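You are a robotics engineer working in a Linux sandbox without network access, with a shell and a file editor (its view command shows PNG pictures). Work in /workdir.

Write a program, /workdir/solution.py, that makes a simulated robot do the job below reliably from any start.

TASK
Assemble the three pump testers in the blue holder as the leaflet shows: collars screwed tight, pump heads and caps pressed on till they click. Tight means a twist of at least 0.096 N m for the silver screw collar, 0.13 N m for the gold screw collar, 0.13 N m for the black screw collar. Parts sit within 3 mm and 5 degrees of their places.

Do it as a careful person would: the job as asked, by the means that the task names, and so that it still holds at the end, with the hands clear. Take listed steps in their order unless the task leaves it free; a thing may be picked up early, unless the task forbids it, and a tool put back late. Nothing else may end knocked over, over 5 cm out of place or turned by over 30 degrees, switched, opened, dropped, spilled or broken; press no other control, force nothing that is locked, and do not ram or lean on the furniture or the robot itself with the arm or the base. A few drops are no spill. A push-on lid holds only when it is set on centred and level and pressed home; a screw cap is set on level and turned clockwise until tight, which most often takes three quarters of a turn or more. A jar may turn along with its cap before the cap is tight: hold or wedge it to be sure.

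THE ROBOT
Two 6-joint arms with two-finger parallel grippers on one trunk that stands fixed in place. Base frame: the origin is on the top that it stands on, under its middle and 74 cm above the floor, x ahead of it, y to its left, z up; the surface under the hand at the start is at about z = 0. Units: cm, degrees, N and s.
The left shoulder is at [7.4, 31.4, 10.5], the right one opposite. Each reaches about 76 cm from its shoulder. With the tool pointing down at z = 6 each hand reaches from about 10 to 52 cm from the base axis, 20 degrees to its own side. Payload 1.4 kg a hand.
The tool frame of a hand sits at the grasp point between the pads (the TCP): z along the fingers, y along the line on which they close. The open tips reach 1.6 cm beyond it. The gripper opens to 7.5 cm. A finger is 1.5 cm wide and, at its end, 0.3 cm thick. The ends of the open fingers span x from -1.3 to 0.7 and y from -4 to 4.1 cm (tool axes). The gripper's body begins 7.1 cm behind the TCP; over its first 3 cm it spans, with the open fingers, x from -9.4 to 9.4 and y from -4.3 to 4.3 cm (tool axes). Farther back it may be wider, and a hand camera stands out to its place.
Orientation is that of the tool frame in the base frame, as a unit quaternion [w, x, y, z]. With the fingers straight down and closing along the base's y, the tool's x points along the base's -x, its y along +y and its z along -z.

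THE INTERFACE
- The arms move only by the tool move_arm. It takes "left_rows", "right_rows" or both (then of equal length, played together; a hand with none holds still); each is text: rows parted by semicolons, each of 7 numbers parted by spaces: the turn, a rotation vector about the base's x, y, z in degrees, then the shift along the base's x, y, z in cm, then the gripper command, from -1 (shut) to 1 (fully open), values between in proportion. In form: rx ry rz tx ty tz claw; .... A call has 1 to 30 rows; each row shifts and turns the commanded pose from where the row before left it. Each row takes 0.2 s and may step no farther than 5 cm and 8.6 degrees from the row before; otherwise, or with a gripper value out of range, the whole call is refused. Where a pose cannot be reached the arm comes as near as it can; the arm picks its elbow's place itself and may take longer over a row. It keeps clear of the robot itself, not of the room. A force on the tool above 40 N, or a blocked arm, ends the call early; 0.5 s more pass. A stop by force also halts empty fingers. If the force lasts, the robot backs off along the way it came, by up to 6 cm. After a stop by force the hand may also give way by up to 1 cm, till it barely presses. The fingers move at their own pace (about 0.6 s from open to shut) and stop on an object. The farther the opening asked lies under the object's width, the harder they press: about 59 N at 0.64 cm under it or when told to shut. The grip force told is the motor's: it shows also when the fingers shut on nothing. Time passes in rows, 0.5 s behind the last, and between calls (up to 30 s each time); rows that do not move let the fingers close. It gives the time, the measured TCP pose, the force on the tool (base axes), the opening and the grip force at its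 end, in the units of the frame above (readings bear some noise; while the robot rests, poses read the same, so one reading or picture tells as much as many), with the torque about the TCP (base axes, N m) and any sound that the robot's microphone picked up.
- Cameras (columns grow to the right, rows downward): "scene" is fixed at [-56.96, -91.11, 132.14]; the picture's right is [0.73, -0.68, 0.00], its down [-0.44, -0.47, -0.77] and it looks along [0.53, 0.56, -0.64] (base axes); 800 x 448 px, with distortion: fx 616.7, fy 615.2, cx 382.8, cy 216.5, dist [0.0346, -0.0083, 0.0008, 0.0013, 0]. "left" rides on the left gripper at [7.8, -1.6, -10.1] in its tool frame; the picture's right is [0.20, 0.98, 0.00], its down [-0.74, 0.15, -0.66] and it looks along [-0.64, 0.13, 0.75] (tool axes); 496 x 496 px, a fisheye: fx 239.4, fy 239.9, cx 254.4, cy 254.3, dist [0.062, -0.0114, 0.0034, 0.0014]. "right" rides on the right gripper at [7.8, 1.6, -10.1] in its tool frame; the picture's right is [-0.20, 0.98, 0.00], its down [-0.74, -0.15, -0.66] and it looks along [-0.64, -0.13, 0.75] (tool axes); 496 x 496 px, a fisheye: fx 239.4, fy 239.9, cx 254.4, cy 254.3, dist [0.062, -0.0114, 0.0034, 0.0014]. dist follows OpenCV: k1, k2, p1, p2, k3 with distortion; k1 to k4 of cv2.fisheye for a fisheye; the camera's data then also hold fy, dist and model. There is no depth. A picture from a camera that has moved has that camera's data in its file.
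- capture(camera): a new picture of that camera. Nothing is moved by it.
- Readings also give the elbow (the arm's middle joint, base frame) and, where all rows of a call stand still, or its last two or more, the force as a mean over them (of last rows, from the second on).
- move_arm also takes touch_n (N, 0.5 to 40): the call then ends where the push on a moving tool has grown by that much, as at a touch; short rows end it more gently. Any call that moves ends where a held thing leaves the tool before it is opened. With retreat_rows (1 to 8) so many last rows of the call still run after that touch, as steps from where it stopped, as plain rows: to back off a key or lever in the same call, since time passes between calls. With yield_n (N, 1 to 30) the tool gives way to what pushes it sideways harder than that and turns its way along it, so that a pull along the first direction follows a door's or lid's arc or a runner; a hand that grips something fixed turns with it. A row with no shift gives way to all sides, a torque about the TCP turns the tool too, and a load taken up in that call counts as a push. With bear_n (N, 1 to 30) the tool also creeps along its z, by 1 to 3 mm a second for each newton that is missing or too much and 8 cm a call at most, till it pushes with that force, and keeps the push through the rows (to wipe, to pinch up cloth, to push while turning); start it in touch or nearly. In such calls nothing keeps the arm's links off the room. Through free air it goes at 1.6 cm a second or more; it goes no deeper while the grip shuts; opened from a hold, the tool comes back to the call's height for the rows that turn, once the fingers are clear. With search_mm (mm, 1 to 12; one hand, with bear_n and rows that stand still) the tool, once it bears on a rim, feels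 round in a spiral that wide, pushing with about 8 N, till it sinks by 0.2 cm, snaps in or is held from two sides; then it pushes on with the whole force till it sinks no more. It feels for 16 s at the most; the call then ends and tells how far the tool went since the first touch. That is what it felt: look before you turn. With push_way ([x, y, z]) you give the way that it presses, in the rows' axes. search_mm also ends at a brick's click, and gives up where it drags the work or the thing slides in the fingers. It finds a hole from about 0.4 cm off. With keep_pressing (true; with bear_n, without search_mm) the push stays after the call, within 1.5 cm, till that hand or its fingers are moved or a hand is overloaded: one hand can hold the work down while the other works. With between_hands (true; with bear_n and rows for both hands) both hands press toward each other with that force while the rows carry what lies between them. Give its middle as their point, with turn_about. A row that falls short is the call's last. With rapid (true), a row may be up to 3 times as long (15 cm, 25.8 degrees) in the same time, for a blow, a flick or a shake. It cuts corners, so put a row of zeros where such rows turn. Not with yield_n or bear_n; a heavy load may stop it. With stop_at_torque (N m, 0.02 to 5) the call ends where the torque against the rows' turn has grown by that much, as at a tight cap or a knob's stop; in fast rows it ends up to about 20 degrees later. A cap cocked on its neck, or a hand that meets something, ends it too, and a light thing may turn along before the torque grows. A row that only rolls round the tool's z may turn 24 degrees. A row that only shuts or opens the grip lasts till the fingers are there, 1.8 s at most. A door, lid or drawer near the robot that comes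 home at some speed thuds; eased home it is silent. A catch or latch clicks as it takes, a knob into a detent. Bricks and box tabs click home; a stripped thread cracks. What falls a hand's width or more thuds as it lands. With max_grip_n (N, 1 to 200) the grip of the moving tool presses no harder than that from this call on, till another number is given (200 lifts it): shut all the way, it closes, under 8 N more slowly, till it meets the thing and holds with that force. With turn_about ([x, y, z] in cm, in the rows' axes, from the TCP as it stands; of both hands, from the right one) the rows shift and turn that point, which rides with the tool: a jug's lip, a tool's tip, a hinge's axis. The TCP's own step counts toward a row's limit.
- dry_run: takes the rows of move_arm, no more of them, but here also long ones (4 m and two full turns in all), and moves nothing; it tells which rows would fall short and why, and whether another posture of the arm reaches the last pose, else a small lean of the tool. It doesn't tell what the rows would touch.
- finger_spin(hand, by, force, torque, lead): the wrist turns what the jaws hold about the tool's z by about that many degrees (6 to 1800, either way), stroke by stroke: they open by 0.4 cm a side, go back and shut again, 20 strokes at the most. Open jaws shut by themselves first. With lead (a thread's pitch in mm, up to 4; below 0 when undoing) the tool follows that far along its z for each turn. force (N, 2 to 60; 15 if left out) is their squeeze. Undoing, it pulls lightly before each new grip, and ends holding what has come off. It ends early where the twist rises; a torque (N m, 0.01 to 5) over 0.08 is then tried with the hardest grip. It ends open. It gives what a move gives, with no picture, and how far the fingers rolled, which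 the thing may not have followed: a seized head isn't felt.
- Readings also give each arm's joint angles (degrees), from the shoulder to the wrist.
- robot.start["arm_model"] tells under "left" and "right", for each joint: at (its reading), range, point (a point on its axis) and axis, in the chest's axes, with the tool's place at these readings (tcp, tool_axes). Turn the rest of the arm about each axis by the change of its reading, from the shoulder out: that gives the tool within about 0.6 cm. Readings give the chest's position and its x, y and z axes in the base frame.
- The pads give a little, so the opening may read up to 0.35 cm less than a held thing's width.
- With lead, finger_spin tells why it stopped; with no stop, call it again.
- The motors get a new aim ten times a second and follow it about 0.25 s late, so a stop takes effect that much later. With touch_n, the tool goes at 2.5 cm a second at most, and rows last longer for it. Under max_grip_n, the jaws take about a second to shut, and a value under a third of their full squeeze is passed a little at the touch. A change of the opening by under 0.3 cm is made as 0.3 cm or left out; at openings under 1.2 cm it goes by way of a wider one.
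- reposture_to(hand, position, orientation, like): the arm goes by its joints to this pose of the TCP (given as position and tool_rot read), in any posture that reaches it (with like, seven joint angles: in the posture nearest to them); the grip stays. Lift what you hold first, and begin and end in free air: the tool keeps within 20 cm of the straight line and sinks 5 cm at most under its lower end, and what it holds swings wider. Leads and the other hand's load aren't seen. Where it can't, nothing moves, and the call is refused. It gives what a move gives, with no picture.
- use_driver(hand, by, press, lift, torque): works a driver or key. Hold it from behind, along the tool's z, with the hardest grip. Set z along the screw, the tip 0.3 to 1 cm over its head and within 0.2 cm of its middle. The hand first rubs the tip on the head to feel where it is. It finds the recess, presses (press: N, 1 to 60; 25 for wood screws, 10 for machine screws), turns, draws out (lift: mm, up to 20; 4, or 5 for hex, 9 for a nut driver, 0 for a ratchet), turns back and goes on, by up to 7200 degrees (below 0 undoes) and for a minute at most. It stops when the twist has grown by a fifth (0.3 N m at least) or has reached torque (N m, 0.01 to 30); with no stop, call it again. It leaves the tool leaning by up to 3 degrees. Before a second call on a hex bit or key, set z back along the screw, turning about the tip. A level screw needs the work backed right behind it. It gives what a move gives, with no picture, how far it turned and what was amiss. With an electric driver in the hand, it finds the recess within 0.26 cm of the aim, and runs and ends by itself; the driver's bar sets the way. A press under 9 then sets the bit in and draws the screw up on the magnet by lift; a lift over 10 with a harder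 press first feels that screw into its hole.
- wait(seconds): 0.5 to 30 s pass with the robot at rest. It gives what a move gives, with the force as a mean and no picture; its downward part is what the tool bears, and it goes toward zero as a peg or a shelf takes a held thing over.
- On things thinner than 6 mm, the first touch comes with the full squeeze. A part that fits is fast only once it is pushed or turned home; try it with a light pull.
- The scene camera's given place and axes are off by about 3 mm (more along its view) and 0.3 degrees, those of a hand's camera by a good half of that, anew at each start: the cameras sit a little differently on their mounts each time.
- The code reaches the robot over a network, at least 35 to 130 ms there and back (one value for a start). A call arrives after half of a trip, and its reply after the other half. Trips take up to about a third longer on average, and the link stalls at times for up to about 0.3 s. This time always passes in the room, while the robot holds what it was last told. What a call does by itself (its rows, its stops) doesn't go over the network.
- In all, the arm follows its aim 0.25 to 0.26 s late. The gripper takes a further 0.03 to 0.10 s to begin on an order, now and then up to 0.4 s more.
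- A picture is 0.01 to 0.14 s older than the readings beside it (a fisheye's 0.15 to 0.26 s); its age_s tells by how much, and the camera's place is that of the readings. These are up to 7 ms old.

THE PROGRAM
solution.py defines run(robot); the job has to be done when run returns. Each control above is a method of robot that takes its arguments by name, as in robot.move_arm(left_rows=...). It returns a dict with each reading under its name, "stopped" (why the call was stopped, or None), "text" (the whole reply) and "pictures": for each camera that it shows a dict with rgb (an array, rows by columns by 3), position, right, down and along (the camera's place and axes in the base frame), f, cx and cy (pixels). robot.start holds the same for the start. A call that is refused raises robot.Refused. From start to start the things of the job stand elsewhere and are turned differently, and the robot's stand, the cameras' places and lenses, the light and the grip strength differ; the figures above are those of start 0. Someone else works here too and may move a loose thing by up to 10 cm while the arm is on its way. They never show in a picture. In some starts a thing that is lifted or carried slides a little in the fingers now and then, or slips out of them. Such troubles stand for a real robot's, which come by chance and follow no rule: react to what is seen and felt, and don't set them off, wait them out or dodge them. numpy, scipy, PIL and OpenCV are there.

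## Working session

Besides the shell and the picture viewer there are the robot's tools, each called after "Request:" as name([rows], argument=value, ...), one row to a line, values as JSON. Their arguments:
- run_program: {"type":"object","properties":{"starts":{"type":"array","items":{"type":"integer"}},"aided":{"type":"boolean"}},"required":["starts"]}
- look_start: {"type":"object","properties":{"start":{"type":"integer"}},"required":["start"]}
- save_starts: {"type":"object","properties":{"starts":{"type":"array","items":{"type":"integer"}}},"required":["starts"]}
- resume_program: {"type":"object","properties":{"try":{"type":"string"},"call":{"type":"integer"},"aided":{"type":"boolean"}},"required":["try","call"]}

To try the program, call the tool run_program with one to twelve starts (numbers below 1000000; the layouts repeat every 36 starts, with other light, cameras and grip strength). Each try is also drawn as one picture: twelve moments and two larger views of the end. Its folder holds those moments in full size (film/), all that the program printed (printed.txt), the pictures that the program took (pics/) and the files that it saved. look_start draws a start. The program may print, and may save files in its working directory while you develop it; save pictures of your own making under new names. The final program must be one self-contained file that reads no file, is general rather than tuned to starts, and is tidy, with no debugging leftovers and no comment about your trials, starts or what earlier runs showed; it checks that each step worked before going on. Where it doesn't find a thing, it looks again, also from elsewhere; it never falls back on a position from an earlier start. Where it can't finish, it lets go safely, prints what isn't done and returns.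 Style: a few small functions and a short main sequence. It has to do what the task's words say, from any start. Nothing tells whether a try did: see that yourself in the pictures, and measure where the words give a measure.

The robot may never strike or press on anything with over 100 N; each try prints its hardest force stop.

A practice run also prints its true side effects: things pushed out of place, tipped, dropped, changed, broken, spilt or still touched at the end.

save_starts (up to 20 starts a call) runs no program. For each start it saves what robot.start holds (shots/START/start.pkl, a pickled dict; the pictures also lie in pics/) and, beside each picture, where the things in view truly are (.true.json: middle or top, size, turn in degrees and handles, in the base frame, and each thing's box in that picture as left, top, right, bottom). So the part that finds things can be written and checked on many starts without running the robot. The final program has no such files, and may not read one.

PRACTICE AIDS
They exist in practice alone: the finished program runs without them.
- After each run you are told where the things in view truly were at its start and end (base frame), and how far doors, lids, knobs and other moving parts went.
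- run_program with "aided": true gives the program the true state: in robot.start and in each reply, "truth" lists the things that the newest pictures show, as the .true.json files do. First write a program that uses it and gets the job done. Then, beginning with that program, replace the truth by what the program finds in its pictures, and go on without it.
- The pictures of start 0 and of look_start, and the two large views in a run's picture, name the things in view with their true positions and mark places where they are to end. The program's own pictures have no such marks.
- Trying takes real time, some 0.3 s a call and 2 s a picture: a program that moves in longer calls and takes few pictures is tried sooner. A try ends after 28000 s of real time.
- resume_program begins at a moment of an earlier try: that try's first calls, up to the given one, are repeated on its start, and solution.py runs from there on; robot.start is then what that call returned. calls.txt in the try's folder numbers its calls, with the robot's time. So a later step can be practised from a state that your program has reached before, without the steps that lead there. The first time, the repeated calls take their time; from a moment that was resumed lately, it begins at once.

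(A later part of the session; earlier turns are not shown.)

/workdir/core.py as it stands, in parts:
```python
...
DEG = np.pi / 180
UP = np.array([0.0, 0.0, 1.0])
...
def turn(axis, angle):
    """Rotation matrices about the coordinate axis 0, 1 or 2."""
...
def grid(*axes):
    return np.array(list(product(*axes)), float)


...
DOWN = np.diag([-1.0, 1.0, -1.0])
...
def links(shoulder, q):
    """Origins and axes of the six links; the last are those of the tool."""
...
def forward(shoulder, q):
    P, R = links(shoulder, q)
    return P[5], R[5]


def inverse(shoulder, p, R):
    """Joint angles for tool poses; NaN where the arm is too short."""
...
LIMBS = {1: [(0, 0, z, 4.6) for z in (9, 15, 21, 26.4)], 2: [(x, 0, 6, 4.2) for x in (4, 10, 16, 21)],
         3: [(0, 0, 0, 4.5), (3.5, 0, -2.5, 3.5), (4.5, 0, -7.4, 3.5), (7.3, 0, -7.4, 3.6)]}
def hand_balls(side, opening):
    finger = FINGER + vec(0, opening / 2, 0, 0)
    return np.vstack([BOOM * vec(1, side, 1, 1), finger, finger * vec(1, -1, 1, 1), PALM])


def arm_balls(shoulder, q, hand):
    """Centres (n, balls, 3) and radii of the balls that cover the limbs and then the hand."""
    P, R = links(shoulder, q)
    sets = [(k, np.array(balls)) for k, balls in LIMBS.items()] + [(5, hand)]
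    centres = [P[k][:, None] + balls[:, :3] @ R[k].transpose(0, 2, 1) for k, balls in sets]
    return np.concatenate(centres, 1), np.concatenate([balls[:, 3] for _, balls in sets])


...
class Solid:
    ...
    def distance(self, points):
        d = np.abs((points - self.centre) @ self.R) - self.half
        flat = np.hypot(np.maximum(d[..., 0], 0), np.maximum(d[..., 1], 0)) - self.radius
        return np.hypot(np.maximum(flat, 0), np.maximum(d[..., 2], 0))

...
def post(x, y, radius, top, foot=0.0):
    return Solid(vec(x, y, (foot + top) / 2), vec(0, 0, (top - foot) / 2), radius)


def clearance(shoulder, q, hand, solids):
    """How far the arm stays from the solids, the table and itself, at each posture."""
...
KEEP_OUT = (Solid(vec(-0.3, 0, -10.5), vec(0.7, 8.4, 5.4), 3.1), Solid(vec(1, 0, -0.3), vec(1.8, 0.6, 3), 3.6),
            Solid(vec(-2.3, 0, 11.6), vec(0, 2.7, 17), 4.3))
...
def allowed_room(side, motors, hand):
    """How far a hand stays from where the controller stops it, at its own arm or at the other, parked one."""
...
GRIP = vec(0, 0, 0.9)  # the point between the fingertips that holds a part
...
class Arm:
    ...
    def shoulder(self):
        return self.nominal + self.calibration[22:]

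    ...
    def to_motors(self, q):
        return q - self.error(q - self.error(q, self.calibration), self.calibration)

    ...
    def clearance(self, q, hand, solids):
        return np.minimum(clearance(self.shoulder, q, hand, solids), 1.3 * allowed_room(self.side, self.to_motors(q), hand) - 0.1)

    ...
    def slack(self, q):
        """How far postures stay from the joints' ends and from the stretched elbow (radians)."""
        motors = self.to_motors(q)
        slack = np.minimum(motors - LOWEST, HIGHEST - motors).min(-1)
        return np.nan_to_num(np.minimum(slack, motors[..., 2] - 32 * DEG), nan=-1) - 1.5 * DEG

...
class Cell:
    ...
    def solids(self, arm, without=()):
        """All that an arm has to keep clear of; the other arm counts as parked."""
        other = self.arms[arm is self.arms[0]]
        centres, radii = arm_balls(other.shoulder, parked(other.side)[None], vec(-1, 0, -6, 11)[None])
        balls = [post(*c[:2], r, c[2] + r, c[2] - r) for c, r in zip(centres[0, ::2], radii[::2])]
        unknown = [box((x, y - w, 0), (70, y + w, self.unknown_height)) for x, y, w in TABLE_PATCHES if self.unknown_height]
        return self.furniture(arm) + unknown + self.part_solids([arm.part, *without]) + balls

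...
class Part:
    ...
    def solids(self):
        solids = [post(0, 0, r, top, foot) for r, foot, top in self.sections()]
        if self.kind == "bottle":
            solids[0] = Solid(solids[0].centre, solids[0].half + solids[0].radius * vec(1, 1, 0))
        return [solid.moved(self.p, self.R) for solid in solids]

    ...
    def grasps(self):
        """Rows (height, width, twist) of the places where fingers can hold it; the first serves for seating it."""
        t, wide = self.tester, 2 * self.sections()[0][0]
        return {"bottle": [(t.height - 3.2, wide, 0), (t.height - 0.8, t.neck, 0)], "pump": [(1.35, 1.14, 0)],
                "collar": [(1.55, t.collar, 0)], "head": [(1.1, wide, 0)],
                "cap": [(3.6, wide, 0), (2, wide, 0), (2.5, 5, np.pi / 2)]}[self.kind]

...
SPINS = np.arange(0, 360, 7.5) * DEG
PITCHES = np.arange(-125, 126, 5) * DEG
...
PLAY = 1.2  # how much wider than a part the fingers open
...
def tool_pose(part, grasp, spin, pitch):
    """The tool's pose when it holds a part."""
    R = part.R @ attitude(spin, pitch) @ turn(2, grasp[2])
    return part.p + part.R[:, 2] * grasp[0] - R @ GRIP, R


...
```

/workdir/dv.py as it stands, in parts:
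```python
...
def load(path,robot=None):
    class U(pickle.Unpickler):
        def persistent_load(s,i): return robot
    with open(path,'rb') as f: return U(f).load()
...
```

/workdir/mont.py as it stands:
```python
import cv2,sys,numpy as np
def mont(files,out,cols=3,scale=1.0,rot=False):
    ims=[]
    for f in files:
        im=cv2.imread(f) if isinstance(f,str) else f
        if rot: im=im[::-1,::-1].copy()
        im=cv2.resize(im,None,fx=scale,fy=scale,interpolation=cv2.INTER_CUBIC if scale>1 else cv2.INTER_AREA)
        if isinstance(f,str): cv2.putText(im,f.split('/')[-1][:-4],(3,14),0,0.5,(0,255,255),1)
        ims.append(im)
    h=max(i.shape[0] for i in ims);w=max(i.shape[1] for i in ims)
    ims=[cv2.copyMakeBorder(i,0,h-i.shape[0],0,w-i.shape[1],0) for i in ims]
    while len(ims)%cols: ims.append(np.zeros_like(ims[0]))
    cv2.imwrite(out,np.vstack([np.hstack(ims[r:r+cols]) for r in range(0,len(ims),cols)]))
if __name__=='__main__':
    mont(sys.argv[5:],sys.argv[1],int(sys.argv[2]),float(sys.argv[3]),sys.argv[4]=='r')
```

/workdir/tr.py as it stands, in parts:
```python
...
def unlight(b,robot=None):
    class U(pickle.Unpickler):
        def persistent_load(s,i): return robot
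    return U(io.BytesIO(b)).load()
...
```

```bash
cd /workdir; f=runs/032_start44/trace.txt; n=$(grep -n "PICK cleanser head" $f | head -1 | cut -d: -f1); sed -n "$n,+62p" $f | cut -c1-190;  n=$(grep -n "PICK serum head" $f | head -1 | cut -d: -f1); sed -n "$n,+32p" $f | cut -c1-190
```

```text
[710 1181] PICK cleanser head left at [22.25 32.36  0.8 ] grasp 0 pitch 25 spin 308 score 0.77  T-B [-0.13 -0.2   0.  ] tilt 0/0
[711 1188]    travel right [ 18.71 -47.78  21.41] miss [-0.63 -0.42  0.13] q [-54.17 -42.59 120.38  50.87  87.98  -0.5 ]
[712 1192]    travel left [22.02 32.67  5.92] miss [-0.74 -0.47 -0.32] q [ 18.72 -28.7  139.43  56.64 112.08  70.1 ]
[714 1194] look approach left
[714 1194]   fit locate cleanser head score 0.57 paint 0.71 moved [-0.14 -0.28  0.  ] rot [0. 0. 0.] T-B [0.01 0.08 0.  ] (along 0.06 across 0.06) tilt 0/0
[715 1196]    settle approach [21.88 32.39  5.92] miss [-0.19 -0.05 -0.03] rot [-0.25  0.03  0.29] lines 1 bias [-0.   -0.58  0.2   0.16  0.05 -0.15]
[716 1199]    settle approach [21.88 32.39  1.92] miss [-0.08 -0.05  0.  ] rot [ 0.01  0.06 -0.23] lines 1 bias [-0.05 -0.65  0.22  0.25  0.05 -0.07]
[717 1201]    grip pick (0, 55) w 1.65 f 57.4
[719 1202] look measure_hold left
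[719 1202]   fit measure_hold cleanser head score 0.50 paint 0.68 moved [ 0.09 -0.11  0.  ] rot [0. 0. 0.] T-B [-0.05  0.13 -0.  ] (along 0.13 across 0.04) tilt 0/0
[719 1202]   HOLD cleanser head held [0.46 0.   1.85] T-B [ 0.04  0.01 -0.06] (along -0.02 across 0.04) tilt 0/0
[720 1204]    line lift [21.95 32.44  5.93] f 0 miss [0.   0.02 0.29] rot [0.12 0.09 0.19] F [ 0.1 -1.4 -2.2] w 1.65 
[721 1208]    travel left [ 30.31 -10.27  17.27] miss [ 0.42 -0.62 -0.71] q [-56.62  36.94  41.7   77.07 103.31  31.9 ]
[722 1209]    grip insert (0, 55) w 1.65 f 56.2
[724 1214]    settle gauge [ 30.31 -10.27  16.57] miss [-0.12  0.13 -0.11] rot [0.39 0.1  0.12] lines 2 bias [-0.29 -0.39  0.14 -0.31 -0.16  0.08]
[726 1215] look gauge left
[726 1215]   as_seen gauge shift [0.17 0.03 0.18] edges 33 
[726 1215]   lean [-0.25  0.75]
[727 1218]    settle touch_down [ 31.09 -10.13  16.75] miss [-0.04  0.06  0.05] rot [0.17 0.14 0.26] lines 1 bias [-0.29 -0.31 -0.07 -0.1  -0.2  -0.05]
[730 1224]    lower touch_down -> 0.60 at [-0.08  0.08  0.6 ] F [ 2.1 -3.2  2.8] TRUE [0.1  0.62 0.8 ] tilt 1
[731 1225]    line touch_down [ 31.09 -10.13  16.45] f 0 miss [-0.17  0.12 -0.55] rot [ 1.02  1.02 -0.22] F [ 1.8 -2.3  2.4] w 1.65 
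[732 1226]    line gauge [ 30.49 -10.38  16.25] f 0 miss [-0.24 -0.06 -0.08] rot [ 0.13  0.13 -0.04] F [-0.7  1.5 -2.5] w 1.65 
[732 1226]   GAUGE cleanser head e -0.20 TRUE [0.1  0.31 1.5 ] tilt 1
[733 1228]    settle peck [ 30.49 -10.38  16.13] miss [ 0.05 -0.05  0.02] rot [-0.11 -0.13 -0.24] lines 1 bias [-0.28 -0.28 -0.14 -0.11 -0.17  0.08]
[735 1232]    lower peck -> 0.15 at [-0.04 -0.02  0.15] F [ 2.7 -2.9  2.2] TRUE [0.   0.01 0.1 ] tilt 1
[735 1232]   PECK cleanser head gate 0.80 -> -0.65 True at [-0.04 -0.02] TRUE [0.   0.01 0.1 ] tilt 1
[736 1234]    lower goes_in -> 0.12 at [-0.04 -0.01  0.12] F [ 2.7 -3.8  3.4] TRUE [0.   0.01 0.1 ] tilt 1
[736 1234]   INSERTED cleanser head True left e -0.20 at [-0.31  0.15 -0.08] hops 0 TRUE [0.   0.01 0.1 ] tilt 1
[736 1234]   PRESS strength [24.]
[737 1235]    grip press (0, 55) w 1.62 f 57.5
[738 1237]    push press f 6 at [ 30.51 -10.3   14.89] miss [-0.03 -0.1   0.07] rot [-0.16 -0.07  0.  ] F [ 2.  -3.6  8.1] w 1.62 
[739 1238]    push press f 9 at [ 30.37 -10.35  14.77] miss [ 0.11 -0.06  0.12] rot [-0.41 -0.16  0.07] F [ 2.1 -2.6 10.8] w 1.62 
[740 1238]    push press f 12 at [ 30.39 -10.26  14.69] miss [ 0.09 -0.14  0.09] rot [-0.55 -0.36 -0.  ] F [ 0.6  0.2 12.3] w 1.62 
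[741 1240]    push press f 15 at [ 30.22 -10.2   14.59] miss [ 0.26 -0.21  0.11] rot [-0.7  -0.37  0.12] F [-1.1  2.4 12.9] w 1.62 
[742 1241]    push press f 18 at [ 30.33 -10.07  14.52] miss [ 0.15 -0.33  0.07] rot [-0.77 -0.38  0.03] F [-1.7  1.7 17.2] w 1.62 
[743 1242]    push press f 21 at [ 30.15 -10.06  14.32] miss [ 0.34 -0.35  0.21] rot [-1.09 -0.62  0.11] F [-1.2  2.7 18.3] w 1.62 
[744 1243]    push press f 24 at [30.2  -9.97 14.21] miss [ 0.29 -0.44  0.11] rot [-0.95 -0.53 -0.01] F [ 0.4 -1.7 25.3] w 1.62 
[744 1243] Trying again: the cleanser head does not click.
[745 1246]    push release f 0 at [ 30.39 -10.31  14.91] miss [-0.21  0.35 -0.71] rot [1.29 0.84 0.03] F [-3.7  5.9 -2.9] w 1.62 
[746 1247]    grip release (2.8200000000000003,) w 2.83 f 0.1
[747 1249]    line lift [ 30.48 -10.31  18.92] f 0 miss [-0.03 -0.02 -0.57] rot [ 0.77  0.99 -0.24] F [-5.9  8.6 -6.8] w 2.83 
[747 1249] PICK cleanser head right at [ 30.48 -10.77  13.9 ] grasp 0 pitch 15 spin 7 score 1.00  T-B [-0.16  0.14 -0.  ] tilt 0/1
[748 1257]    travel left [18.09 47.78 21.73] miss [-0.24  0.1  -0.13] q [ 54.41 -41.9  118.81  53.51  89.59   0.9 ]
[749 1260]    travel right [ 30.27 -10.64  17.47] miss [-0.28  0.07 -0.04] q [ 38.46   6.09  84.79  77.9  102.92  67.5 ]
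[751 1262] look approach right
[751 1262]   fit locate cleanser head score 0.55 paint 0.51 moved [-0.12  0.24  0.  ] rot [0. 0. 0.] T-B [-0.04 -0.1  -0.  ] (along -0.02 across -0.11) tilt 0/1
[752 1264]    settle approach [ 30.15 -10.4   17.47] miss [-0.1  -0.08  0.02] rot [-0.37  0.14  0.04] lines 1 bias [ 0.4  -0.77  1.25 -0.48  0.15  0.87]
[753 1267]    settle approach [ 30.15 -10.4   15.07] miss [ 0.09 -0.01 -0.  ] rot [-0.24  0.13  0.07] lines 1 bias [ 0.37 -0.59  1.05 -0.36  0.2   0.8 ]
[754 1268]    grip pick (0, 55) w 1.65 f 56.9
[754 1268]   PRESS strength [42.]
[755 1270]    grip press (0, 55) w 1.65 f 56.8
[756 1271]    push press f 6 at [ 30.03 -10.44  14.98] miss [0.03 0.04 0.1 ] rot [ 0.04 -0.21 -0.03] F [0.2 0.9 6.5] w 1.65 
[757 1272]    push press f 9 at [ 30.03 -10.45  14.93] miss [0.04 0.06 0.05] rot [ 0.11 -0.28 -0.01] F [0.2 0.4 9. ] w 1.65 
[758 1272]    push press f 12 at [ 29.95 -10.49  14.87] miss [0.11 0.1  0.06] rot [ 0.18 -0.5  -0.01] F [ 0.4  0.9 11.4] w 1.65 
[759 1273]    push press f 15 at [ 29.95 -10.47  14.84] miss [0.12 0.08 0.03] rot [ 0.13 -0.44 -0.13] F [ 2.   0.8 15.1] w 1.65 
[760 1274]    push press f 18 at [ 29.83 -10.49  14.76] miss [0.24 0.11 0.08] rot [ 0.29 -0.47 -0.19] F [-0.5 -1.  15.8] w 1.65 
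[761 1275]    push press f 21 at [ 29.75 -10.51  14.68] miss [0.32 0.12 0.09] rot [ 0.46 -0.55 -0.21] F [ 1.   1.2 19.4] w 1.65 
[762 1276]    push press f 24 at [ 29.75 -10.65  14.51] miss [0.33 0.27 0.17] rot [ 0.57 -0.85 -0.05] F [ 0.5 -0.1 22.4] w 1.65 
[763 1276]   !! heard: snap | stopped: None
[763 1276]    push press f 27 at [ 29.73 -10.6   14.11] miss [0.35 0.22 0.4 ] rot [ 0.95 -1.29 -0.25] F [-0.6  1.3 23.4] w 1.65 snap
[764 1279]    push release f 0 at [ 30.02 -10.39  14.9 ] miss [-0.31 -0.23 -0.79] rot [-1.02  1.52  0.14] F [-0.6  0.3  3.1] w 1.65 
[765 1280]    grip release (2.8499999999999996,) w 2.83 f 0.1
[766 1282]    line lift [ 30.02 -10.39  17.28] f 0 miss [0.05 0.04 0.32] rot [-0.02 -0.06 -0.16] F [ 0.2 -1.3 -2.4] w 2.83 
[803 1346] PICK serum head left at [12.5  33.36  0.8 ] grasp 0 pitch -40 spin 75 score 0.16  T-B [ 0.02 -0.1   0.  ] tilt 0/0
[804 1362]    travel left [12.65 33.92  5.79] miss [-0.34 -0.23 -0.27] q [ 58.21   6.5  133.18  76.5  100.09 -12.1 ]
[806 1363] look approach left
[806 1363]   fit locate serum head score 0.60 paint 0.74 moved [-0.19 -0.15  0.  ] rot [0. 0. 0.] T-B [0.21 0.05 0.  ] (along -0.11 across -0.19) tilt 0/0
[807 1366]    settle approach [12.46 33.77  5.79] miss [-0.16 -0.2  -0.08] rot [ 0.08 -0.1   0.29] lines 1 bias [ 0.1  -0.62  0.17  0.07  0.01  0.31]
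[808 1367]   !! left hand out of reach, approached as far as the arm can: row 5 (row 5: the arm would meet the robot's body; short by 0.8 cm and 3.0 degrees) | stopped: None
[808 1367]    settle approach [12.46 33.77  1.79] miss [-0.01 -0.13 -0.71] rot [-0.27 -0.16  0.15] lines 1 bias [ 0.1  -0.62  0.17  0.07  0.01  0.31]
[808 1367] Trying again: the fingers are held up on their way to the serum head.
[809 1368]   !! left hand out of reach, approached as far as the arm can: row 1 (row 1: the arm would meet the robot's body; short by 0.5 cm and 2.0 degrees) | stopped: None
[809 1368]    line lift [12.47 33.89  7.  ] f 0 miss [0.   0.02 4.53] rot [ 0.07 -0.03 -0.  ] F [ 0.2 -0.2  1. ] w 2.7 
[809 1368]    REGAIN lift [-0.03  0.41  0.07 -0.11  0.05 -0.02]
[810 1370] PICK serum head left at [12.31 33.21  0.8 ] grasp 0 pitch -40 spin 75 score 0.02  T-B [0.21 0.05 0.  ] tilt 0/0
[811 1384]    travel left [12.46 33.77  5.79] miss [-0.09 -0.39  0.33] q [ 58.7    6.31 134.42  74.9   99.   -12.  ]
[813 1385] look approach left
[813 1385]   fit locate serum head score 0.67 paint 0.74 moved [0.05 0.03 0.  ] rot [0. 0. 0.] T-B [0.16 0.02 0.  ] (along -0.07 across -0.15) tilt 0/0
[814 1388]    settle approach [12.51 33.8   5.79] miss [ 0.03 -0.02  0.03] rot [0.01 0.11 0.12] lines 1 bias [ 0.04 -0.66  0.15  0.14  0.05  0.09]
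[815 1389]   !! left hand out of reach, approached as far as the arm can: row 5 (row 5: the arm would meet the robot's body; short by 1.1 cm and 4.0 degrees) | stopped: None
[815 1389]    settle approach [12.51 33.8   1.79] miss [ 0.22  0.2  -1.17] rot [ 1.03 -1.02  0.4 ] lines 1 bias [ 0.04 -0.66  0.15  0.14  0.05  0.09]
[815 1389] Trying again: the fingers are held up on their way to the serum head.
[816 1391]    line lift [12.31 33.61  7.45] f 0 miss [0.03 0.04 0.15] rot [ 0.21 -0.37  0.02] F [ 0.4  1.6 -0.1] w 2.7 
[816 1391]    REGAIN lift [ 0.1  -0.48 -0.18  0.33  0.11  0.2 ]
[817 1394] PICK serum head left at [12.36 33.24  0.8 ] grasp 0 pitch -40 spin 75 score 0.02  T-B [0.16 0.02 0.  ] tilt 0/0
[818 1407]    travel left [12.51 33.8   5.79] miss [ 0.01 -0.02 -0.31] q [ 58.5    5.69 134.21  76.65  99.4  -12.  ]
[820 1408] look approach left
[820 1408]   fit locate serum head score 0.72 paint 0.69 moved [ 0.04 -0.05  0.  ] rot [0. 0. 0.] T-B [0.12 0.07 0.  ] (along -0.10 across -0.10) tilt 0/0
[821 1411]    settle approach [12.54 33.75  5.79] miss [ 0.03 -0.03 -0.05] rot [0.06 0.08 0.2 ] lines 1 bias [ 0.01 -0.65  0.25 -0.02  0.11 -0.15]
[826 1422]   !! left hand out of reach, approached as far as the arm can: row 1 (row 1: the arm would meet the robot's body; short by 0.4 cm and 3.0 degrees) | stopped: None
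[826 1422]    settle approach [12.54 33.75  1.79] miss [ 0.08 -0.17 -0.97] rot [ 1.87 -3.24  0.72] lines 5 bias [ 0.79 -1.47  2.04 -2.02  1.01  0.97]
[826 1422] Trying again: the fingers are held up on their way to the serum head.
[827 1424]    line lift [12.51 33.94  7.23] f 0 miss [ 0.46  0.01 -0.13] rot [ 1.79 -4.06  0.75] F [ 0.7  0.9 -0.5] w 2.7 
[827 1424]    REGAIN lift [ 0.6  -2.89  0.69 -1.27  1.89  1.6 ]
[828 1427] PICK serum head left at [12.39 33.19  0.8 ] grasp 0 pitch -40 spin 75 score 0.01  T-B [0.12 0.07 0.  ] tilt 0/0
[829 1440]    travel left [12.54 33.75  5.79] miss [ 0.14 -0.04 -0.21] q [ 58.38   6.5  134.2   76.59  99.04 -12.31]
```

```bash
cd /workdir; f=runs/032_start41/trace.txt; grep -v "travel\|look" $f | cut -c1-190 | head -60
```

```text
[95 137]   orient serum bottle 3.1
[95 137]   orient foundation bottle 5.0
[95 137]   orient cleanser bottle 2.9
[95 137]   orient serum cap 10.1
[95 137]   orient foundation cap 14.9
[95 137]   orient cleanser cap 7.4
[95 137] holder [ 32.02 -22.05   0.  ] off [-0.42  0.05  0.  ] leaflet [ 44.82 -44.05  -0.01] 28
[95 137]    serum bottle [ 15.  -23.3   4.1] T-B [0.02 0.45 0.  ] tilt 0/0 OLD 3.1
[95 137]    foundation bottle [ 32.25 -52.55   4.6 ] T-B [-0.03 -0.2   0.  ] tilt 0/0 5.0
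[95 137]    cleanser bottle [ 48.75 -71.3    5.3 ] T-B [ 0.17 -0.25  0.  ] tilt 0/0 2.9
[95 137]    serum pump [38.35  2.97  8.45] T-B [ 0.08 -0.02  0.05] tilt 0/0 0.0
[95 137]    foundation pump [38.31 14.97  7.95] T-B [ 0.11 -0.02  0.05] tilt 0/0 0.0
[95 137]    cleanser pump [38.33  8.97  7.25] T-B [ 0.09 -0.02  0.05] tilt 0/0 0.0
[95 137]    serum collar None  0.0
[95 137]    foundation collar [ 19.25 -45.05   0.9 ] T-B [-0.03  0.3   0.  ] tilt 0/0 0.0
[95 137]    cleanser collar [ 39.75 -30.3    0.9 ] T-B [ 0.07 -0.15  0.  ] tilt 0/0 0.0
[95 137]    serum head [6.75 8.2  0.8 ] T-B [0.37 0.25 0.  ] tilt 0/0 0.0
[95 137]    foundation head [ 15.75 -14.55   0.8 ] T-B [0.27 0.2  0.  ] tilt 0/0 0.0
[95 137]    cleanser head [18.25  6.7   0.8 ] T-B [ 0.17 -0.05  0.  ] tilt 0/0 0.0
[95 137]    serum cap [31.   -0.55  1.45] T-B [ 0.12  0.   -0.05] tilt 90/90 10.1
[95 137]    foundation cap [23.   -3.55  1.59] T-B [-0.08  0.    0.01] tilt 90/90 14.9
[95 137]    cleanser cap [ 14.5  -52.3    1.74] T-B [0.22 0.15 0.06] tilt 90/90 7.4
[95 137] SEARCH serum collar
[216 373] Stopping: the serum collar is not to be found.
[217 382]    line lift [ 36.42 -46.52  20.79] f 0 miss [-0.02  0.09  0.2 ] rot [0.31 0.37 0.39] F [-4.   2.5 -4.5] w 7.49 
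[218 384] Not done: serum bottle, foundation bottle, cleanser bottle, serum pump, foundation pump, cleanser pump, serum collar, foundation collar, cleanser collar, serum head, foundation hea
[218 384] cpu 75
```

```bash
cd /workdir; ls runs/032_start44/*.pkl | tr '\n' ' '; ls runs/032_start62/*.pkl | tr '\n' ' '; cat > q2.py <<'EOF'
import sys,db,dv,tr,aid
from core import *
np.set_printoptions(precision=2,suppress=True,linewidth=200)
d=dv.load(sys.argv[1]); cell=tr.unlight(d['cell']); part=[p for p in cell.parts if str(p)==sys.argv[2]][0]; cell.tried=[]
print(part.middle,d['off'],[a.shoulder for a in cell.arms],[a.calibration[:6]/DEG for a in cell.arms])
spin,pitch=grid(SPINS,PITCHES).T
for arm in cell.arms:
    g=part.grasps()[0]; p,R=tool_pose(part,g,spin,pitch); ok=R[:,2,2]<0.05
    hand=hand_balls(arm.side,g[1]+PLAY); rows=[]
    out=[]
    for z in (0,2,4):
        q=inverse(arm.shoulder,p+z*UP,R); sl=arm.slack(q); q=np.nan_to_num(q)
        out.append(np.c_[sl/DEG,clearance(arm.shoulder,q,hand,cell.solids(arm,[part])),allowed_room(arm.side,arm.to_motors(q),hand)])
    out=np.min(out,0); sc=np.minimum(np.minimum(out[:,0]/5,out[:,1]),out[:,2]); sc[~ok]=-9
    print(arm.name)
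    for i in np.argsort(-sc)[:12]: print('  spin %.0f pitch %.0f'%(spin[i]/DEG,pitch[i]/DEG),'slack/clear/allowed',out[i],inverse(arm.shoulder,p[i],R[i])/DEG)
EOF
python3 q2.py runs/032_start44/ck_803.pkl "serum head"; python3 q2.py $(ls runs/032_start62/ck_7*.pkl | tail -1) "serum head"
```

```text
runs/032_start44/ck_134.pkl runs/032_start44/ck_185.pkl runs/032_start44/ck_246.pkl runs/032_start44/ck_289.pkl runs/032_start44/ck_332.pkl runs/032_start44/ck_373.pkl runs/032_start44/ck_482.pkl runs/032_start44/ck_598.pkl runs/032_start44/ck_710.pkl runs/032_start44/ck_747.pkl runs/032_start44/ck_766.pkl runs/032_start44/ck_803.pkl runs/032_start44/ck_810.pkl runs/032_start44/ck_817.pkl runs/032_start44/ck_828.pkl runs/032_start44/ck_835.pkl runs/032_start44/ck_842.pkl runs/032_start44/ck_95.pkl runs/032_start44/log.pkl runs/032_start44/shots.pkl runs/032_start62/ck_136.pkl runs/032_start62/ck_216.pkl runs/032_start62/ck_261.pkl runs/032_start62/ck_302.pkl runs/032_start62/ck_345.pkl runs/032_start62/ck_387.pkl runs/032_start62/ck_502.pkl runs/032_start62/ck_604.pkl runs/032_start62/ck_703.pkl runs/032_start62/ck_739.pkl runs/032_start62/ck_95.pkl runs/032_start62/log.pkl runs/032_start62/shots.pkl [12.5  33.36  0.8 ] [1.28 0.14 0.  ] [array([ 5.69, 30.07, 10.75]), array([  6.31, -30.07,  10.43])] [array([ 0.18,  0.37,  0.37,  1.61,  0.74, -0.68]), array([ 0.78,  0.91, -2.07,  3.9 ,  1.95,  1.24])]
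left
  spin 75 pitch -40 slack/clear/allowed [10.71  0.75  0.13] [ 58.71  13.93 138.42  66.5  100.39 -12.62]
  spin 68 pitch -40 slack/clear/allowed [10.28  0.75  0.08] [ 53.58  14.9  137.15  67.11  98.9  -10.75]
  spin 60 pitch -40 slack/clear/allowed [9.9  0.75 0.03] [ 48.5   15.72 136.07  67.64  97.36  -8.86]
  spin 82 pitch -15 slack/clear/allowed [14.49  0.72  0.  ] [ 56.47 -18.04 149.62  61.96  96.52 -25.25]
  spin 52 pitch -40 slack/clear/allowed [ 9.57  0.75 -0.  ] [ 43.48  16.37 135.2   68.08  95.78  -6.93]
  spin 45 pitch -40 slack/clear/allowed [ 9.32  0.2  -0.01] [ 38.49  16.87 134.53  68.42  94.18  -5.  ]
  spin 82 pitch -40 slack/clear/allowed [11.16  0.72 -0.06] [ 63.91  12.8  139.86  65.83 101.82 -14.45]
  spin 82 pitch -35 slack/clear/allowed [12.07  0.73 -0.07] [ 62.96   6.87 141.95  64.6  101.06 -16.21]
  spin 82 pitch -30 slack/clear/allowed [12.86  0.74 -0.16] [ 61.8    0.81 143.99  63.57 100.18 -18.12]
  spin 82 pitch -20 slack/clear/allowed [14.08  0.74 -0.17] [ 58.63 -11.66 147.84  62.23  97.95 -22.58]
  spin 75 pitch -35 slack/clear/allowed [11.74  0.8  -0.17] [ 57.9    8.08 140.59  65.12  99.71 -14.15]
  spin 82 pitch -25 slack/clear/allowed [13.53  0.75 -0.22] [ 60.38  -5.37 145.96  62.77  99.16 -20.22]
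right
  spin 120 pitch 50 slack/clear/allowed [ 1.33 -1.46 -1.6 ] [ 78.04  62.27  44.76  31.42  59.19 -30.02]
  spin 315 pitch -45 slack/clear/allowed [-8.02 -1.36 -1.15] [ 71.9   71.22  36.64  47.79  50.9  125.65]
  spin 112 pitch 50 slack/clear/allowed [12.83 -1.89 -1.88] [ 79.19  58.05  53.51  23.56  65.12 -22.9 ]
  spin 315 pitch -50 slack/clear/allowed [-9.8  -1.98 -1.15] [ 71.2   68.71  45.26  38.28  46.58 127.43]
  spin 112 pitch 45 slack/clear/allowed [-9.98 -2.17 -2.17] [ 79.93  63.99  39.19  36.7   67.62 -24.31]
  spin 90 pitch 45 slack/clear/allowed [11.46 -2.2  -2.2 ] [83.48 57.34 52.86 24.99 85.39 -4.62]
  spin 105 pitch 50 slack/clear/allowed [19.44 -2.2  -2.2 ] [ 80.47  55.35  59.12  18.22  71.45 -16.35]
  spin 98 pitch 45 slack/clear/allowed [ 8.73 -2.2  -2.2 ] [ 82.23  58.39  50.7   26.95  79.26 -10.93]
  spin 98 pitch 50 slack/clear/allowed [23.45 -2.2  -2.2 ] [ 81.86  53.66  62.64  14.77  78.08 -10.2 ]
  spin 105 pitch 45 slack/clear/allowed [ 3.01 -2.2  -2.2 ] [ 81.03  60.45  46.47  30.67  73.31 -17.45]
  spin 82 pitch 45 slack/clear/allowed [11.97 -2.2  -2.2 ] [84.75 57.14 53.27 24.62 91.59  1.59]
  spin 90 pitch 50 slack/clear/allowed [25.53 -2.2  -2.2 ] [83.32 52.77 64.5  12.92 84.88 -4.31]
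[10.5  24.34  0.8 ] [ 0.7  -0.09  0.  ] [array([ 7.03, 29.79, 10.48]), array([  4.97, -29.79,  11.18])] [array([-0.62,  0.18,  0.52,  3.71, -1.74,  2.18]), array([ 0.42, -0.02,  0.01, -2.2 ,  1.06, -0.77])]
left
  spin 0 pitch -25 slack/clear/allowed [13.84 -0.34 -0.18] [-20.13  -8.03 147.48  64.19  98.36 -18.38]
  spin 0 pitch -20 slack/clear/allowed [14.14 -0.36 -0.08] [-21.83 -14.53 149.21  63.99  97.31 -20.63]
  spin 0 pitch -15 slack/clear/allowed [14.31 -0.39 -0.4 ] [-23.97 -21.12 150.81  64.07  96.04 -23.24]
  spin 7 pitch -20 slack/clear/allowed [13.88 -0.45 -0.41] [-16.98 -16.06 150.21  64.18  98.15 -23.17]
  spin 7 pitch -25 slack/clear/allowed [13.72 -0.45 -0.14] [-15.02  -9.5  148.62  64.18  99.31 -20.59]
  spin 352 pitch -10 slack/clear/allowed [14.77 -0.34 -0.46] [-30.73 -26.43 151.63  64.    93.93 -22.92]
  spin 352 pitch -15 slack/clear/allowed [14.63 -0.26 -0.51] [-28.43 -19.76 150.02  63.79  95.31 -20.28]
  spin 352 pitch -20 slack/clear/allowed [14.34 -0.27 -0.6 ] [-26.61 -13.19 148.29  63.87  96.43 -18.04]
  spin 0 pitch -30 slack/clear/allowed [13.42 -0.72 -0.17] [-18.76  -1.65 145.66  64.65  99.25 -16.39]
  spin 352 pitch -25 slack/clear/allowed [13.91 -0.81 -0.57] [-25.16  -6.74 146.46  64.24  97.37 -16.09]
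  spin 345 pitch -5 slack/clear/allowed [14.5  -0.49 -0.81] [-37.24 -32.07 152.65  64.05  91.89 -22.17]
  spin 7 pitch -15 slack/clear/allowed [13.92 -0.68 -0.82] [-19.45 -22.69 151.67  64.45  96.74 -26.16]
right
  spin 142 pitch 45 slack/clear/allowed [20.66 -0.46 -0.33] [ 75.1   51.38  61.84  45.75  49.25 -59.51]
  spin 135 pitch 50 slack/clear/allowed [23.57 -0.57  0.28] [ 74.39  45.    76.58  28.09  48.13 -48.77]
  spin 128 pitch 50 slack/clear/allowed [28.2  -0.57 -0.08] [ 75.31  41.36  84.    18.49  52.76 -39.63]
  spin 150 pitch 50 slack/clear/allowed [11.85 -0.57  0.58] [ 73.24  56.41  53.97  54.35  41.78 -69.9 ]
  spin 120 pitch 50 slack/clear/allowed [33.59 -0.57 -0.44] [ 76.45  38.56  89.76  10.85  58.15 -31.42]
  spin 142 pitch 50 slack/clear/allowed [19.86 -0.57  0.47] [ 73.7   49.81  66.98  39.9   44.42 -58.89]
  spin 135 pitch 45 slack/clear/allowed [28.   -0.53 -0.66] [ 75.73  46.75  70.95  35.23  52.57 -49.94]
  spin 112 pitch 50 slack/clear/allowed [39.59 -0.6  -0.8 ] [ 77.8   36.44  94.19   4.96  64.14 -23.99]
  spin 150 pitch 45 slack/clear/allowed [ 5.5  -0.8   0.02] [ 74.67  57.71  49.47  58.61  46.84 -69.69]
  spin 128 pitch 45 slack/clear/allowed [32.13 -0.87 -0.98] [ 76.55  43.2   78.    26.59  56.69 -41.07]
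  spin 322 pitch -35 slack/clear/allowed [ 3.89 -1.02  0.56] [ 70.34  52.35  67.84  47.69  56.91 111.45]
  spin 105 pitch 50 slack/clear/allowed [46.06 -0.95 -1.13] [ 79.32  34.87  97.45   0.63  70.61 -17.17]
```

View /workdir/runs/032_start44/film.png

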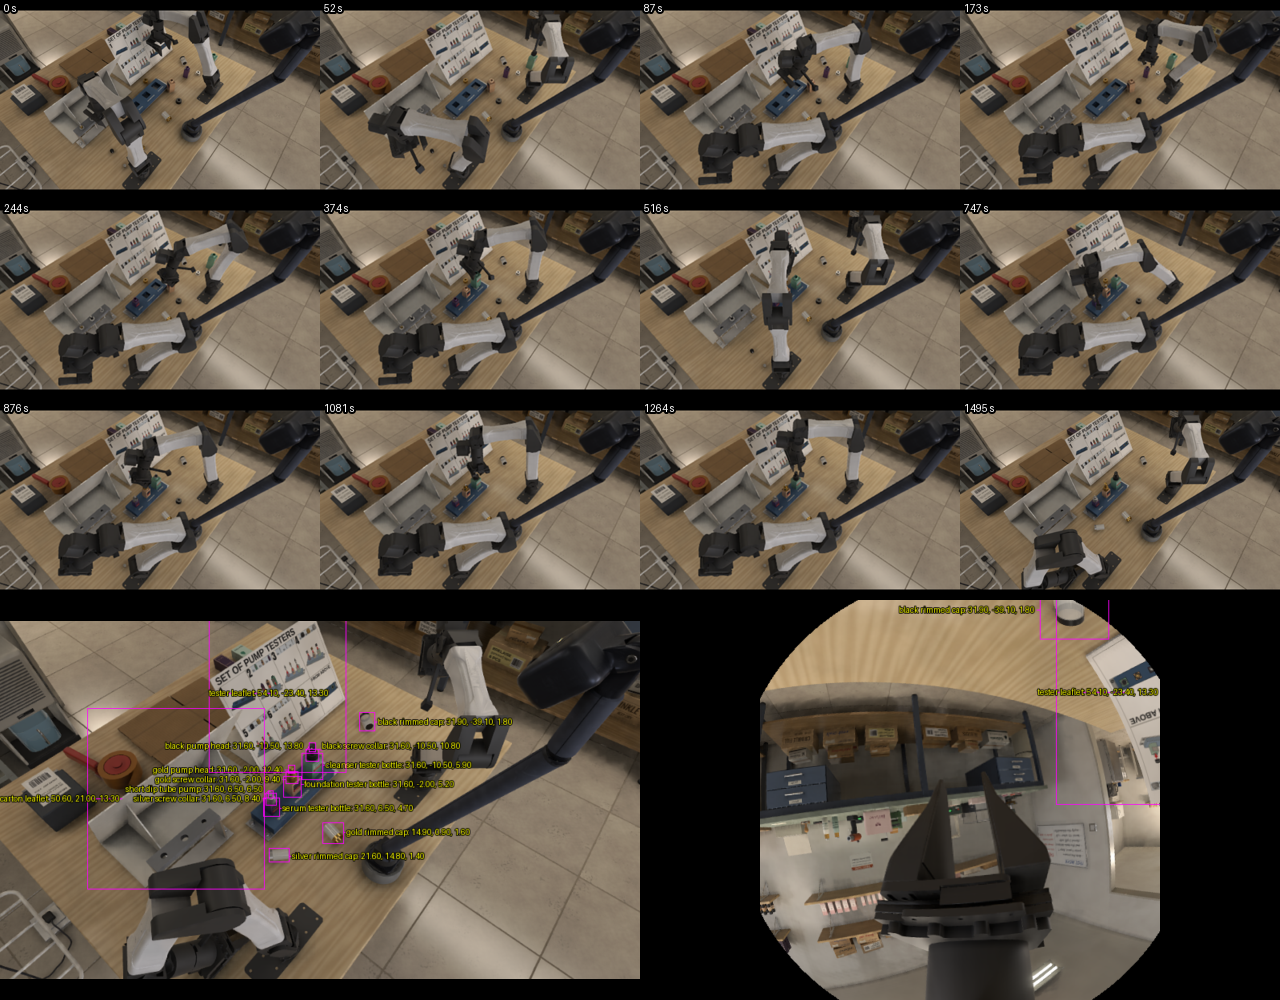

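```bash
cd /workdir; cat > q3.py <<'EOF'
import sys,db,dv,tr,aid,glob
from core import *
np.set_printoptions(precision=2,suppress=True,linewidth=200)
def why(arm,cell,part,q,hand):
    c,r=arm_balls(arm.shoulder,q[None],hand); c=c[0]; L=sum(map(len,LIMBS.values()))
    out=[((c[:,2]-r)*np.where(r<0.5,5,1.4)).min()]; col=post(*arm.shoulder[:2],5,14).distance(c[L:])-r[L:]
    S=cell.solids(arm,[part]); d=np.array([s.distance(c)-r for s in S]); i,j=np.unravel_index(d.argmin(),d.shape)
    m=arm.to_motors(q); p,R=forward(np.zeros(3),m); cc=p+hand[:,:3]@R.T; P,RR=links(np.zeros(3),m)
    k=[(s.distance(x)-hand[:,3]) for s,x in zip(KEEP_OUT,(cc,cc@RR[0],(cc-P[1])@RR[1]))]
    return f'table {out[0]:.2f} column {col.min():.2f}@{hand[col.argmin()]} solid {d.min():.2f} {S[i].centre}@{j-L} keep '+' '.join(f'{x.min():.2f}@{x.argmin()}' for x in k)
for f,name in (('runs/032_start44/ck_803.pkl','serum head'),('runs/032_start62/ck_739.pkl','serum head'),('runs/032_start67/ck_579.pkl','cleanser head'),('runs/032_start42/ck_95.pkl','cleanser head')):
    d=dv.load(f); cell=tr.unlight(d['cell']); part=[p for p in cell.parts if str(p)==name][0]; cell.tried=[]
    print(f,part.middle,d['off'])
    for label,rolls,h,play in (('base',[0],1.1,1.2),('high',[0],1.45,1.2),('roll',[-20,-10,10,20],1.45,1.2),('roll2',[-30,30],1.5,1.2)):
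      spin,pitch,roll=grid(SPINS,PITCHES[np.abs(PITCHES)<1.3],np.array(rolls)*DEG).T
      for arm in cell.arms:
        g=part.grasps()[0]; R=turn(2,spin)@turn(0,roll)@turn(1,-pitch)@DOWN; p=part.p+h*UP-R@GRIP
        hand=hand_balls(arm.side,g[1]+play); out=[]
        for z in (0,2,4):
            q=inverse(arm.shoulder,p+z*UP,R); sl=arm.slack(q); q=np.nan_to_num(q)
            out.append(np.c_[sl/DEG,clearance(arm.shoulder,q,hand,cell.solids(arm,[part])),allowed_room(arm.side,arm.to_motors(q),hand)])
        out=np.min(out,0); sc=np.minimum(np.minimum(out[:,0]/3,out[:,1]+0.4),out[:,2])
        i=np.argmax(sc)
        if sc[i]>-0.7: print('  ',label,arm.name,'spin %.0f pitch %.0f roll %.0f'%(spin[i]/DEG,pitch[i]/DEG,roll[i]/DEG),out[i],why(arm,cell,part,inverse(arm.shoulder,p[i],R[i]),hand))
EOF
python3 q3.py; python3 -c "
from core import *
for i,b in enumerate(hand_balls(1,2.7)): print(i,b,end='; ')"
```

```text
runs/032_start44/ck_803.pkl [12.5  33.36  0.8 ] [1.28 0.14 0.  ]
   base left spin 75 pitch -40 roll 0 [10.71  0.75  0.13] table 0.75 column 0.79@[0.4  1.5  1.35 0.27] solid 0.91 [ 5.69 30.07  0.25]@5 keep 0.68@19 1.95@2 0.13@3
   high left spin 52 pitch -45 roll 0 [ 7.32 -0.13  0.41] table -0.13 column 1.17@[0.4  1.5  1.35 0.27] solid 1.36 [ 6.   30.    0.25]@5 keep 1.85@5 2.65@2 0.46@3
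   roll left spin 60 pitch -35 roll 10 [9.12 1.03 1.38] table 1.28 column 1.03@[0.4  1.5  1.35 0.27] solid 1.41 [ 6.   30.    0.25]@4 keep 1.90@5 2.74@2 1.40@3
   roll2 left spin 60 pitch 0 roll 30 [8.77 0.45 0.9 ] table 0.45 column 1.19@[0.4  1.5  1.35 0.27] solid 1.67 [ 6.   30.    0.25]@5 keep 2.47@5 1.29@19 2.50@13
runs/032_start62/ck_739.pkl [10.5  24.34  0.8 ] [ 0.7  -0.09  0.  ]
   base left spin 0 pitch -20 roll 0 [14.14 -0.36 -0.08] table 1.44 column -0.36@[0.3  1.6  0.5  0.45] solid 0.04 [ 7.03 29.79  0.25]@5 keep 0.63@5 0.17@19 -0.08@3
   base right spin 135 pitch 50 roll 0 [23.57 -0.57  0.28] table -0.57 column 37.15@[ 10.3   1.6 -12.3   2.1] solid -0.27 [ 6.   30.    0.25]@5 keep 30.88@3 35.78@3 25.96@48
   high left spin 0 pitch -20 roll 0 [13.18 -0.36 -0.05] table 2.49 column -0.36@[0.3  1.6  0.5  0.45] solid 0.28 [ 7.03 29.79  0.25]@4 keep 0.62@5 0.11@19 0.00@3
   high right spin 142 pitch 50 roll 0 [19.86 -0.08  0.47] table -0.08 column 39.15@[ 10.3   1.6 -12.3   2.1] solid 0.08 [ 6.   30.    0.25]@5 keep 32.89@3 37.65@3 24.63@48
   roll left spin 352 pitch -20 roll 10 [12.24 -0.27  0.19] table 1.93 column -0.27@[0.4  1.5  1.35 0.27] solid 0.18 [ 6.   30.    0.25]@22 keep 0.26@22 0.95@19 2.21@16
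   roll right spin 135 pitch 50 roll 10 [18.64  0.3   0.4 ] table 0.30 column 37.27@[ 10.3   1.6 -12.3   2.1] solid 0.35 [ 6.   30.    0.25]@5 keep 30.95@3 35.75@3 24.21@48
   roll2 left spin 0 pitch -15 roll 30 [ 7.82 -0.27 -0.18] table 0.13 column -0.27@[0.4  1.5  1.35 0.27] solid -0.19 [19.5  20.59  1.59]@34 keep -0.12@5 1.68@16 3.42@13
   roll2 right spin 82 pitch 30 roll 30 [28.66 -0.15  0.24] table -0.15 column 31.77@[ 10.3   1.6 -12.3   2.1] solid -0.07 [ 7.03 29.79  7.  ]@4 keep 25.23@3 30.10@3 22.27@3
runs/032_start67/ck_579.pkl [12.5  27.01  0.8 ] [ 0.26 -0.26  0.  ]
   base left spin 22 pitch -40 roll 0 [ 8.42 -0.29  0.1 ] table 0.75 column 0.42@[0.4  1.65 1.35 0.27] solid -0.29 [22.25 38.26  1.59]@40 keep 1.45@5 1.79@19 0.53@3
   base right spin 315 pitch -30 roll 0 [ 0.66 -0.21 -0.45] table 1.33 column 41.76@[-7.4 -2.6 -8.4  2.2] solid -0.21 [17.   16.76  1.45]@34 keep 35.96@38 40.86@38 23.77@48
   high left spin 22 pitch -45 roll 0 [ 6.45 -0.37 -0.11] table -0.13 column 0.42@[0.4  1.65 1.35 0.27] solid -0.37 [22.25 38.26  1.59]@40 keep 1.44@5 2.03@16 0.78@3
   high right spin 315 pitch -35 roll 0 [ 0.46 -0.54 -0.45] table 1.69 column 41.59@[-7.4 -2.6 -8.4  2.2] solid -0.54 [17.   16.76  1.45]@34 keep 35.82@38 40.73@38 24.46@48
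   roll left spin 338 pitch -25 roll 20 [8.26 0.47 0.41] table 0.47 column 1.33@[  8.4  -1.6 -10.8   1.7] solid 0.53 [31.34  9.76  5.15]@-1 keep 1.57@22 1.24@2 0.74@3
   roll right spin 315 pitch -40 roll -10 [-0.43 -0.75 -0.45] table 0.56 column 41.86@[-7.4 -2.6 -8.4  2.2] solid -0.75 [17.   16.76  1.45]@37 keep 36.06@38 40.98@38 23.16@48
   roll2 left spin 330 pitch -15 roll 30 [ 8.33 -0.25  0.37] table -0.25 column 1.02@[  8.4  -1.6 -10.8   1.7] solid 0.07 [17.   16.76  1.45]@34 keep 0.65@36 0.93@16 0.87@2
   roll2 right spin 338 pitch -40 roll 30 [27.74 -0.74 -0.45] table -0.74 column 42.10@[ -4.4   0.  -15.5   3.2] solid 0.01 [17.   16.76  1.45]@35 keep 36.54@48 40.92@48 24.21@3
0 [  1.5  -0.7 -12.6   1.2]; 1 [  5.   -1.2 -12.5   1.2]; 2 [  8.4  -1.6 -10.8   1.7]; 3 [ 10.3  -1.6 -12.3   2.1]; 4 [-0.35  1.5   1.35  0.27]; 5 [0.4  1.5  1.35 0.27]; 6 [-0.9   1.6   0.5   0.45]; 7 [0.3  1.6  0.5  0.45]; 8 [-1.7   1.65 -0.6   0.5 ]; 9 [-0.7   1.65 -0.6   0.5 ]; 10 [ 0.3   1.65 -0.6   0.5 ]; 11 [-2.5   1.95 -2.    0.8 ]; 12 [-1.3   1.95 -2.    0.8 ]; 13 [ 0.    1.95 -2.    0.8 ]; 14 [-3.6   2.25 -3.7   1.15]; 15 [-1.9   2.25 -3.7   1.15]; 16 [-0.2   2.25 -3.7   1.15]; 17 [-5.4   2.55 -5.7   1.6 ]; 18 [-3.    2.55 -5.7   1.6 ]; 19 [-0.5   2.55 -5.7   1.6 ]; 20 [-8.    2.55 -6.9   1.4 ]; 21 [-0.35 -1.5   1.35  0.27]; 22 [ 0.4  -1.5   1.35  0.27]; 23 [-0.9  -1.6   0.5   0.45]; 24 [ 0.3  -1.6   0.5   0.45]; 25 [-1.7  -1.65 -0.6   0.5 ]; 26 [-0.7  -1.65 -0.6   0.5 ]; 27 [ 0.3  -1.65 -0.6   0.5 ]; 28 [-2.5  -1.95 -2.    0.8 ]; 29 [-1.3  -1.95 -2.    0.8 ]; 30 [ 0.   -1.95 -2.    0.8 ]; 31 [-3.6  -2.25 -3.7   1.15]; 32 [-1.9  -2.25 -3.7   1.15]; 33 [-0.2  -2.25 -3.7   1.15]; 34 [-5.4  -2.55 -5.7   1.6 ]; 35 [-3.   -2.55 -5.7   1.6 ]; 36 [-0.5  -2.55 -5.7   1.6 ]; 37 [-8.   -2.55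 -6.9   1.4 ]; 38 [-7.4 -2.6 -8.4  2.2]; 39 [-7.4  0.  -8.4  2.2]; 40 [-7.4  2.6 -8.4  2.2]; 41 [-4.4 -2.6 -8.4  2.2]; 42 [-4.4  0.  -8.4  2.2]; 43 [-4.4  2.6 -8.4  2.2]; 44 [-1.2 -2.6 -8.4  2.2]; 45 [-1.2  0.  -8.4  2.2]; 46 [-1.2  2.6 -8.4  2.2]; 47 [ -4.4   0.  -12.    3.2]; 48 [ -4.4   0.  -15.5   3.2]; Traceback (most recent call last):
  File "/workdir/q3.py", line 12, in <module>
    d=dv.load(f); cell=tr.unlight(d['cell']); part=[p for p in cell.parts if str(p)==name][0]; cell.tried=[]
  File "/workdir/dv.py", line 38, in load
    with open(path,'rb') as f: return U(f).load()
         ~~~~^^^^^^^^^^^
FileNotFoundError: [Errno 2] No such file or directory: 'runs/032_start42/ck_95.pkl'
```

```bash
cd /workdir; cat ov.py | head -40; ls runs/032_start44/pics | tail -8; python3 - <<'EOF'
import cv2,glob,numpy as np
f=sorted(glob.glob('/workdir/runs/032_start44/pics/*left.png'),key=lambda f:int(f.split('/')[-1].split('_')[0]))
g=sorted(glob.glob('/workdir/runs/032_start42/pics/*left.png'),key=lambda f:int(f.split('/')[-1].split('_')[0]))
im=[cv2.imread(x) for x in (f[-1],f[-6])]
cv2.imwrite('/workdir/v/a.png',cv2.resize(np.hstack(im),None,fx=1.5,fy=1.5,interpolation=cv2.INTER_CUBIC))
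EOF
```

```text
from xp import *
from mont import mont
View.field=View.wood=None
def overlay(v,parts,half=45,sc=4,label='',colours=((0,255,0),(0,0,255),(255,255,0))):
    c=v.project(parts[0].middle); x0,y0=(np.clip(c,half,495-half)-half).astype(int)
    im=v.rgb[y0:y0+2*half,x0:x0+2*half,::-1]; im=cv2.resize(np.uint8(255*(im/255)**0.7),None,fx=sc,fy=sc,interpolation=cv2.INTER_CUBIC)
    for part,col in zip(parts,colours):
        for u in v.project(part.marks(v.t)[0]): cv2.circle(im,tuple(np.round(((u-(x0,y0)+0.5)*sc-0.5)*4).astype(int)),5,col,-1,cv2.LINE_AA,2)
    im=im[::-1,::-1].copy(); cv2.putText(im,label,(3,14),0,0.5,(0,255,255),1); return im
881_left.json
881_left.png
892_left.json
892_left.png
899_left.json
899_left.png
907_left.json
907_left.png
```

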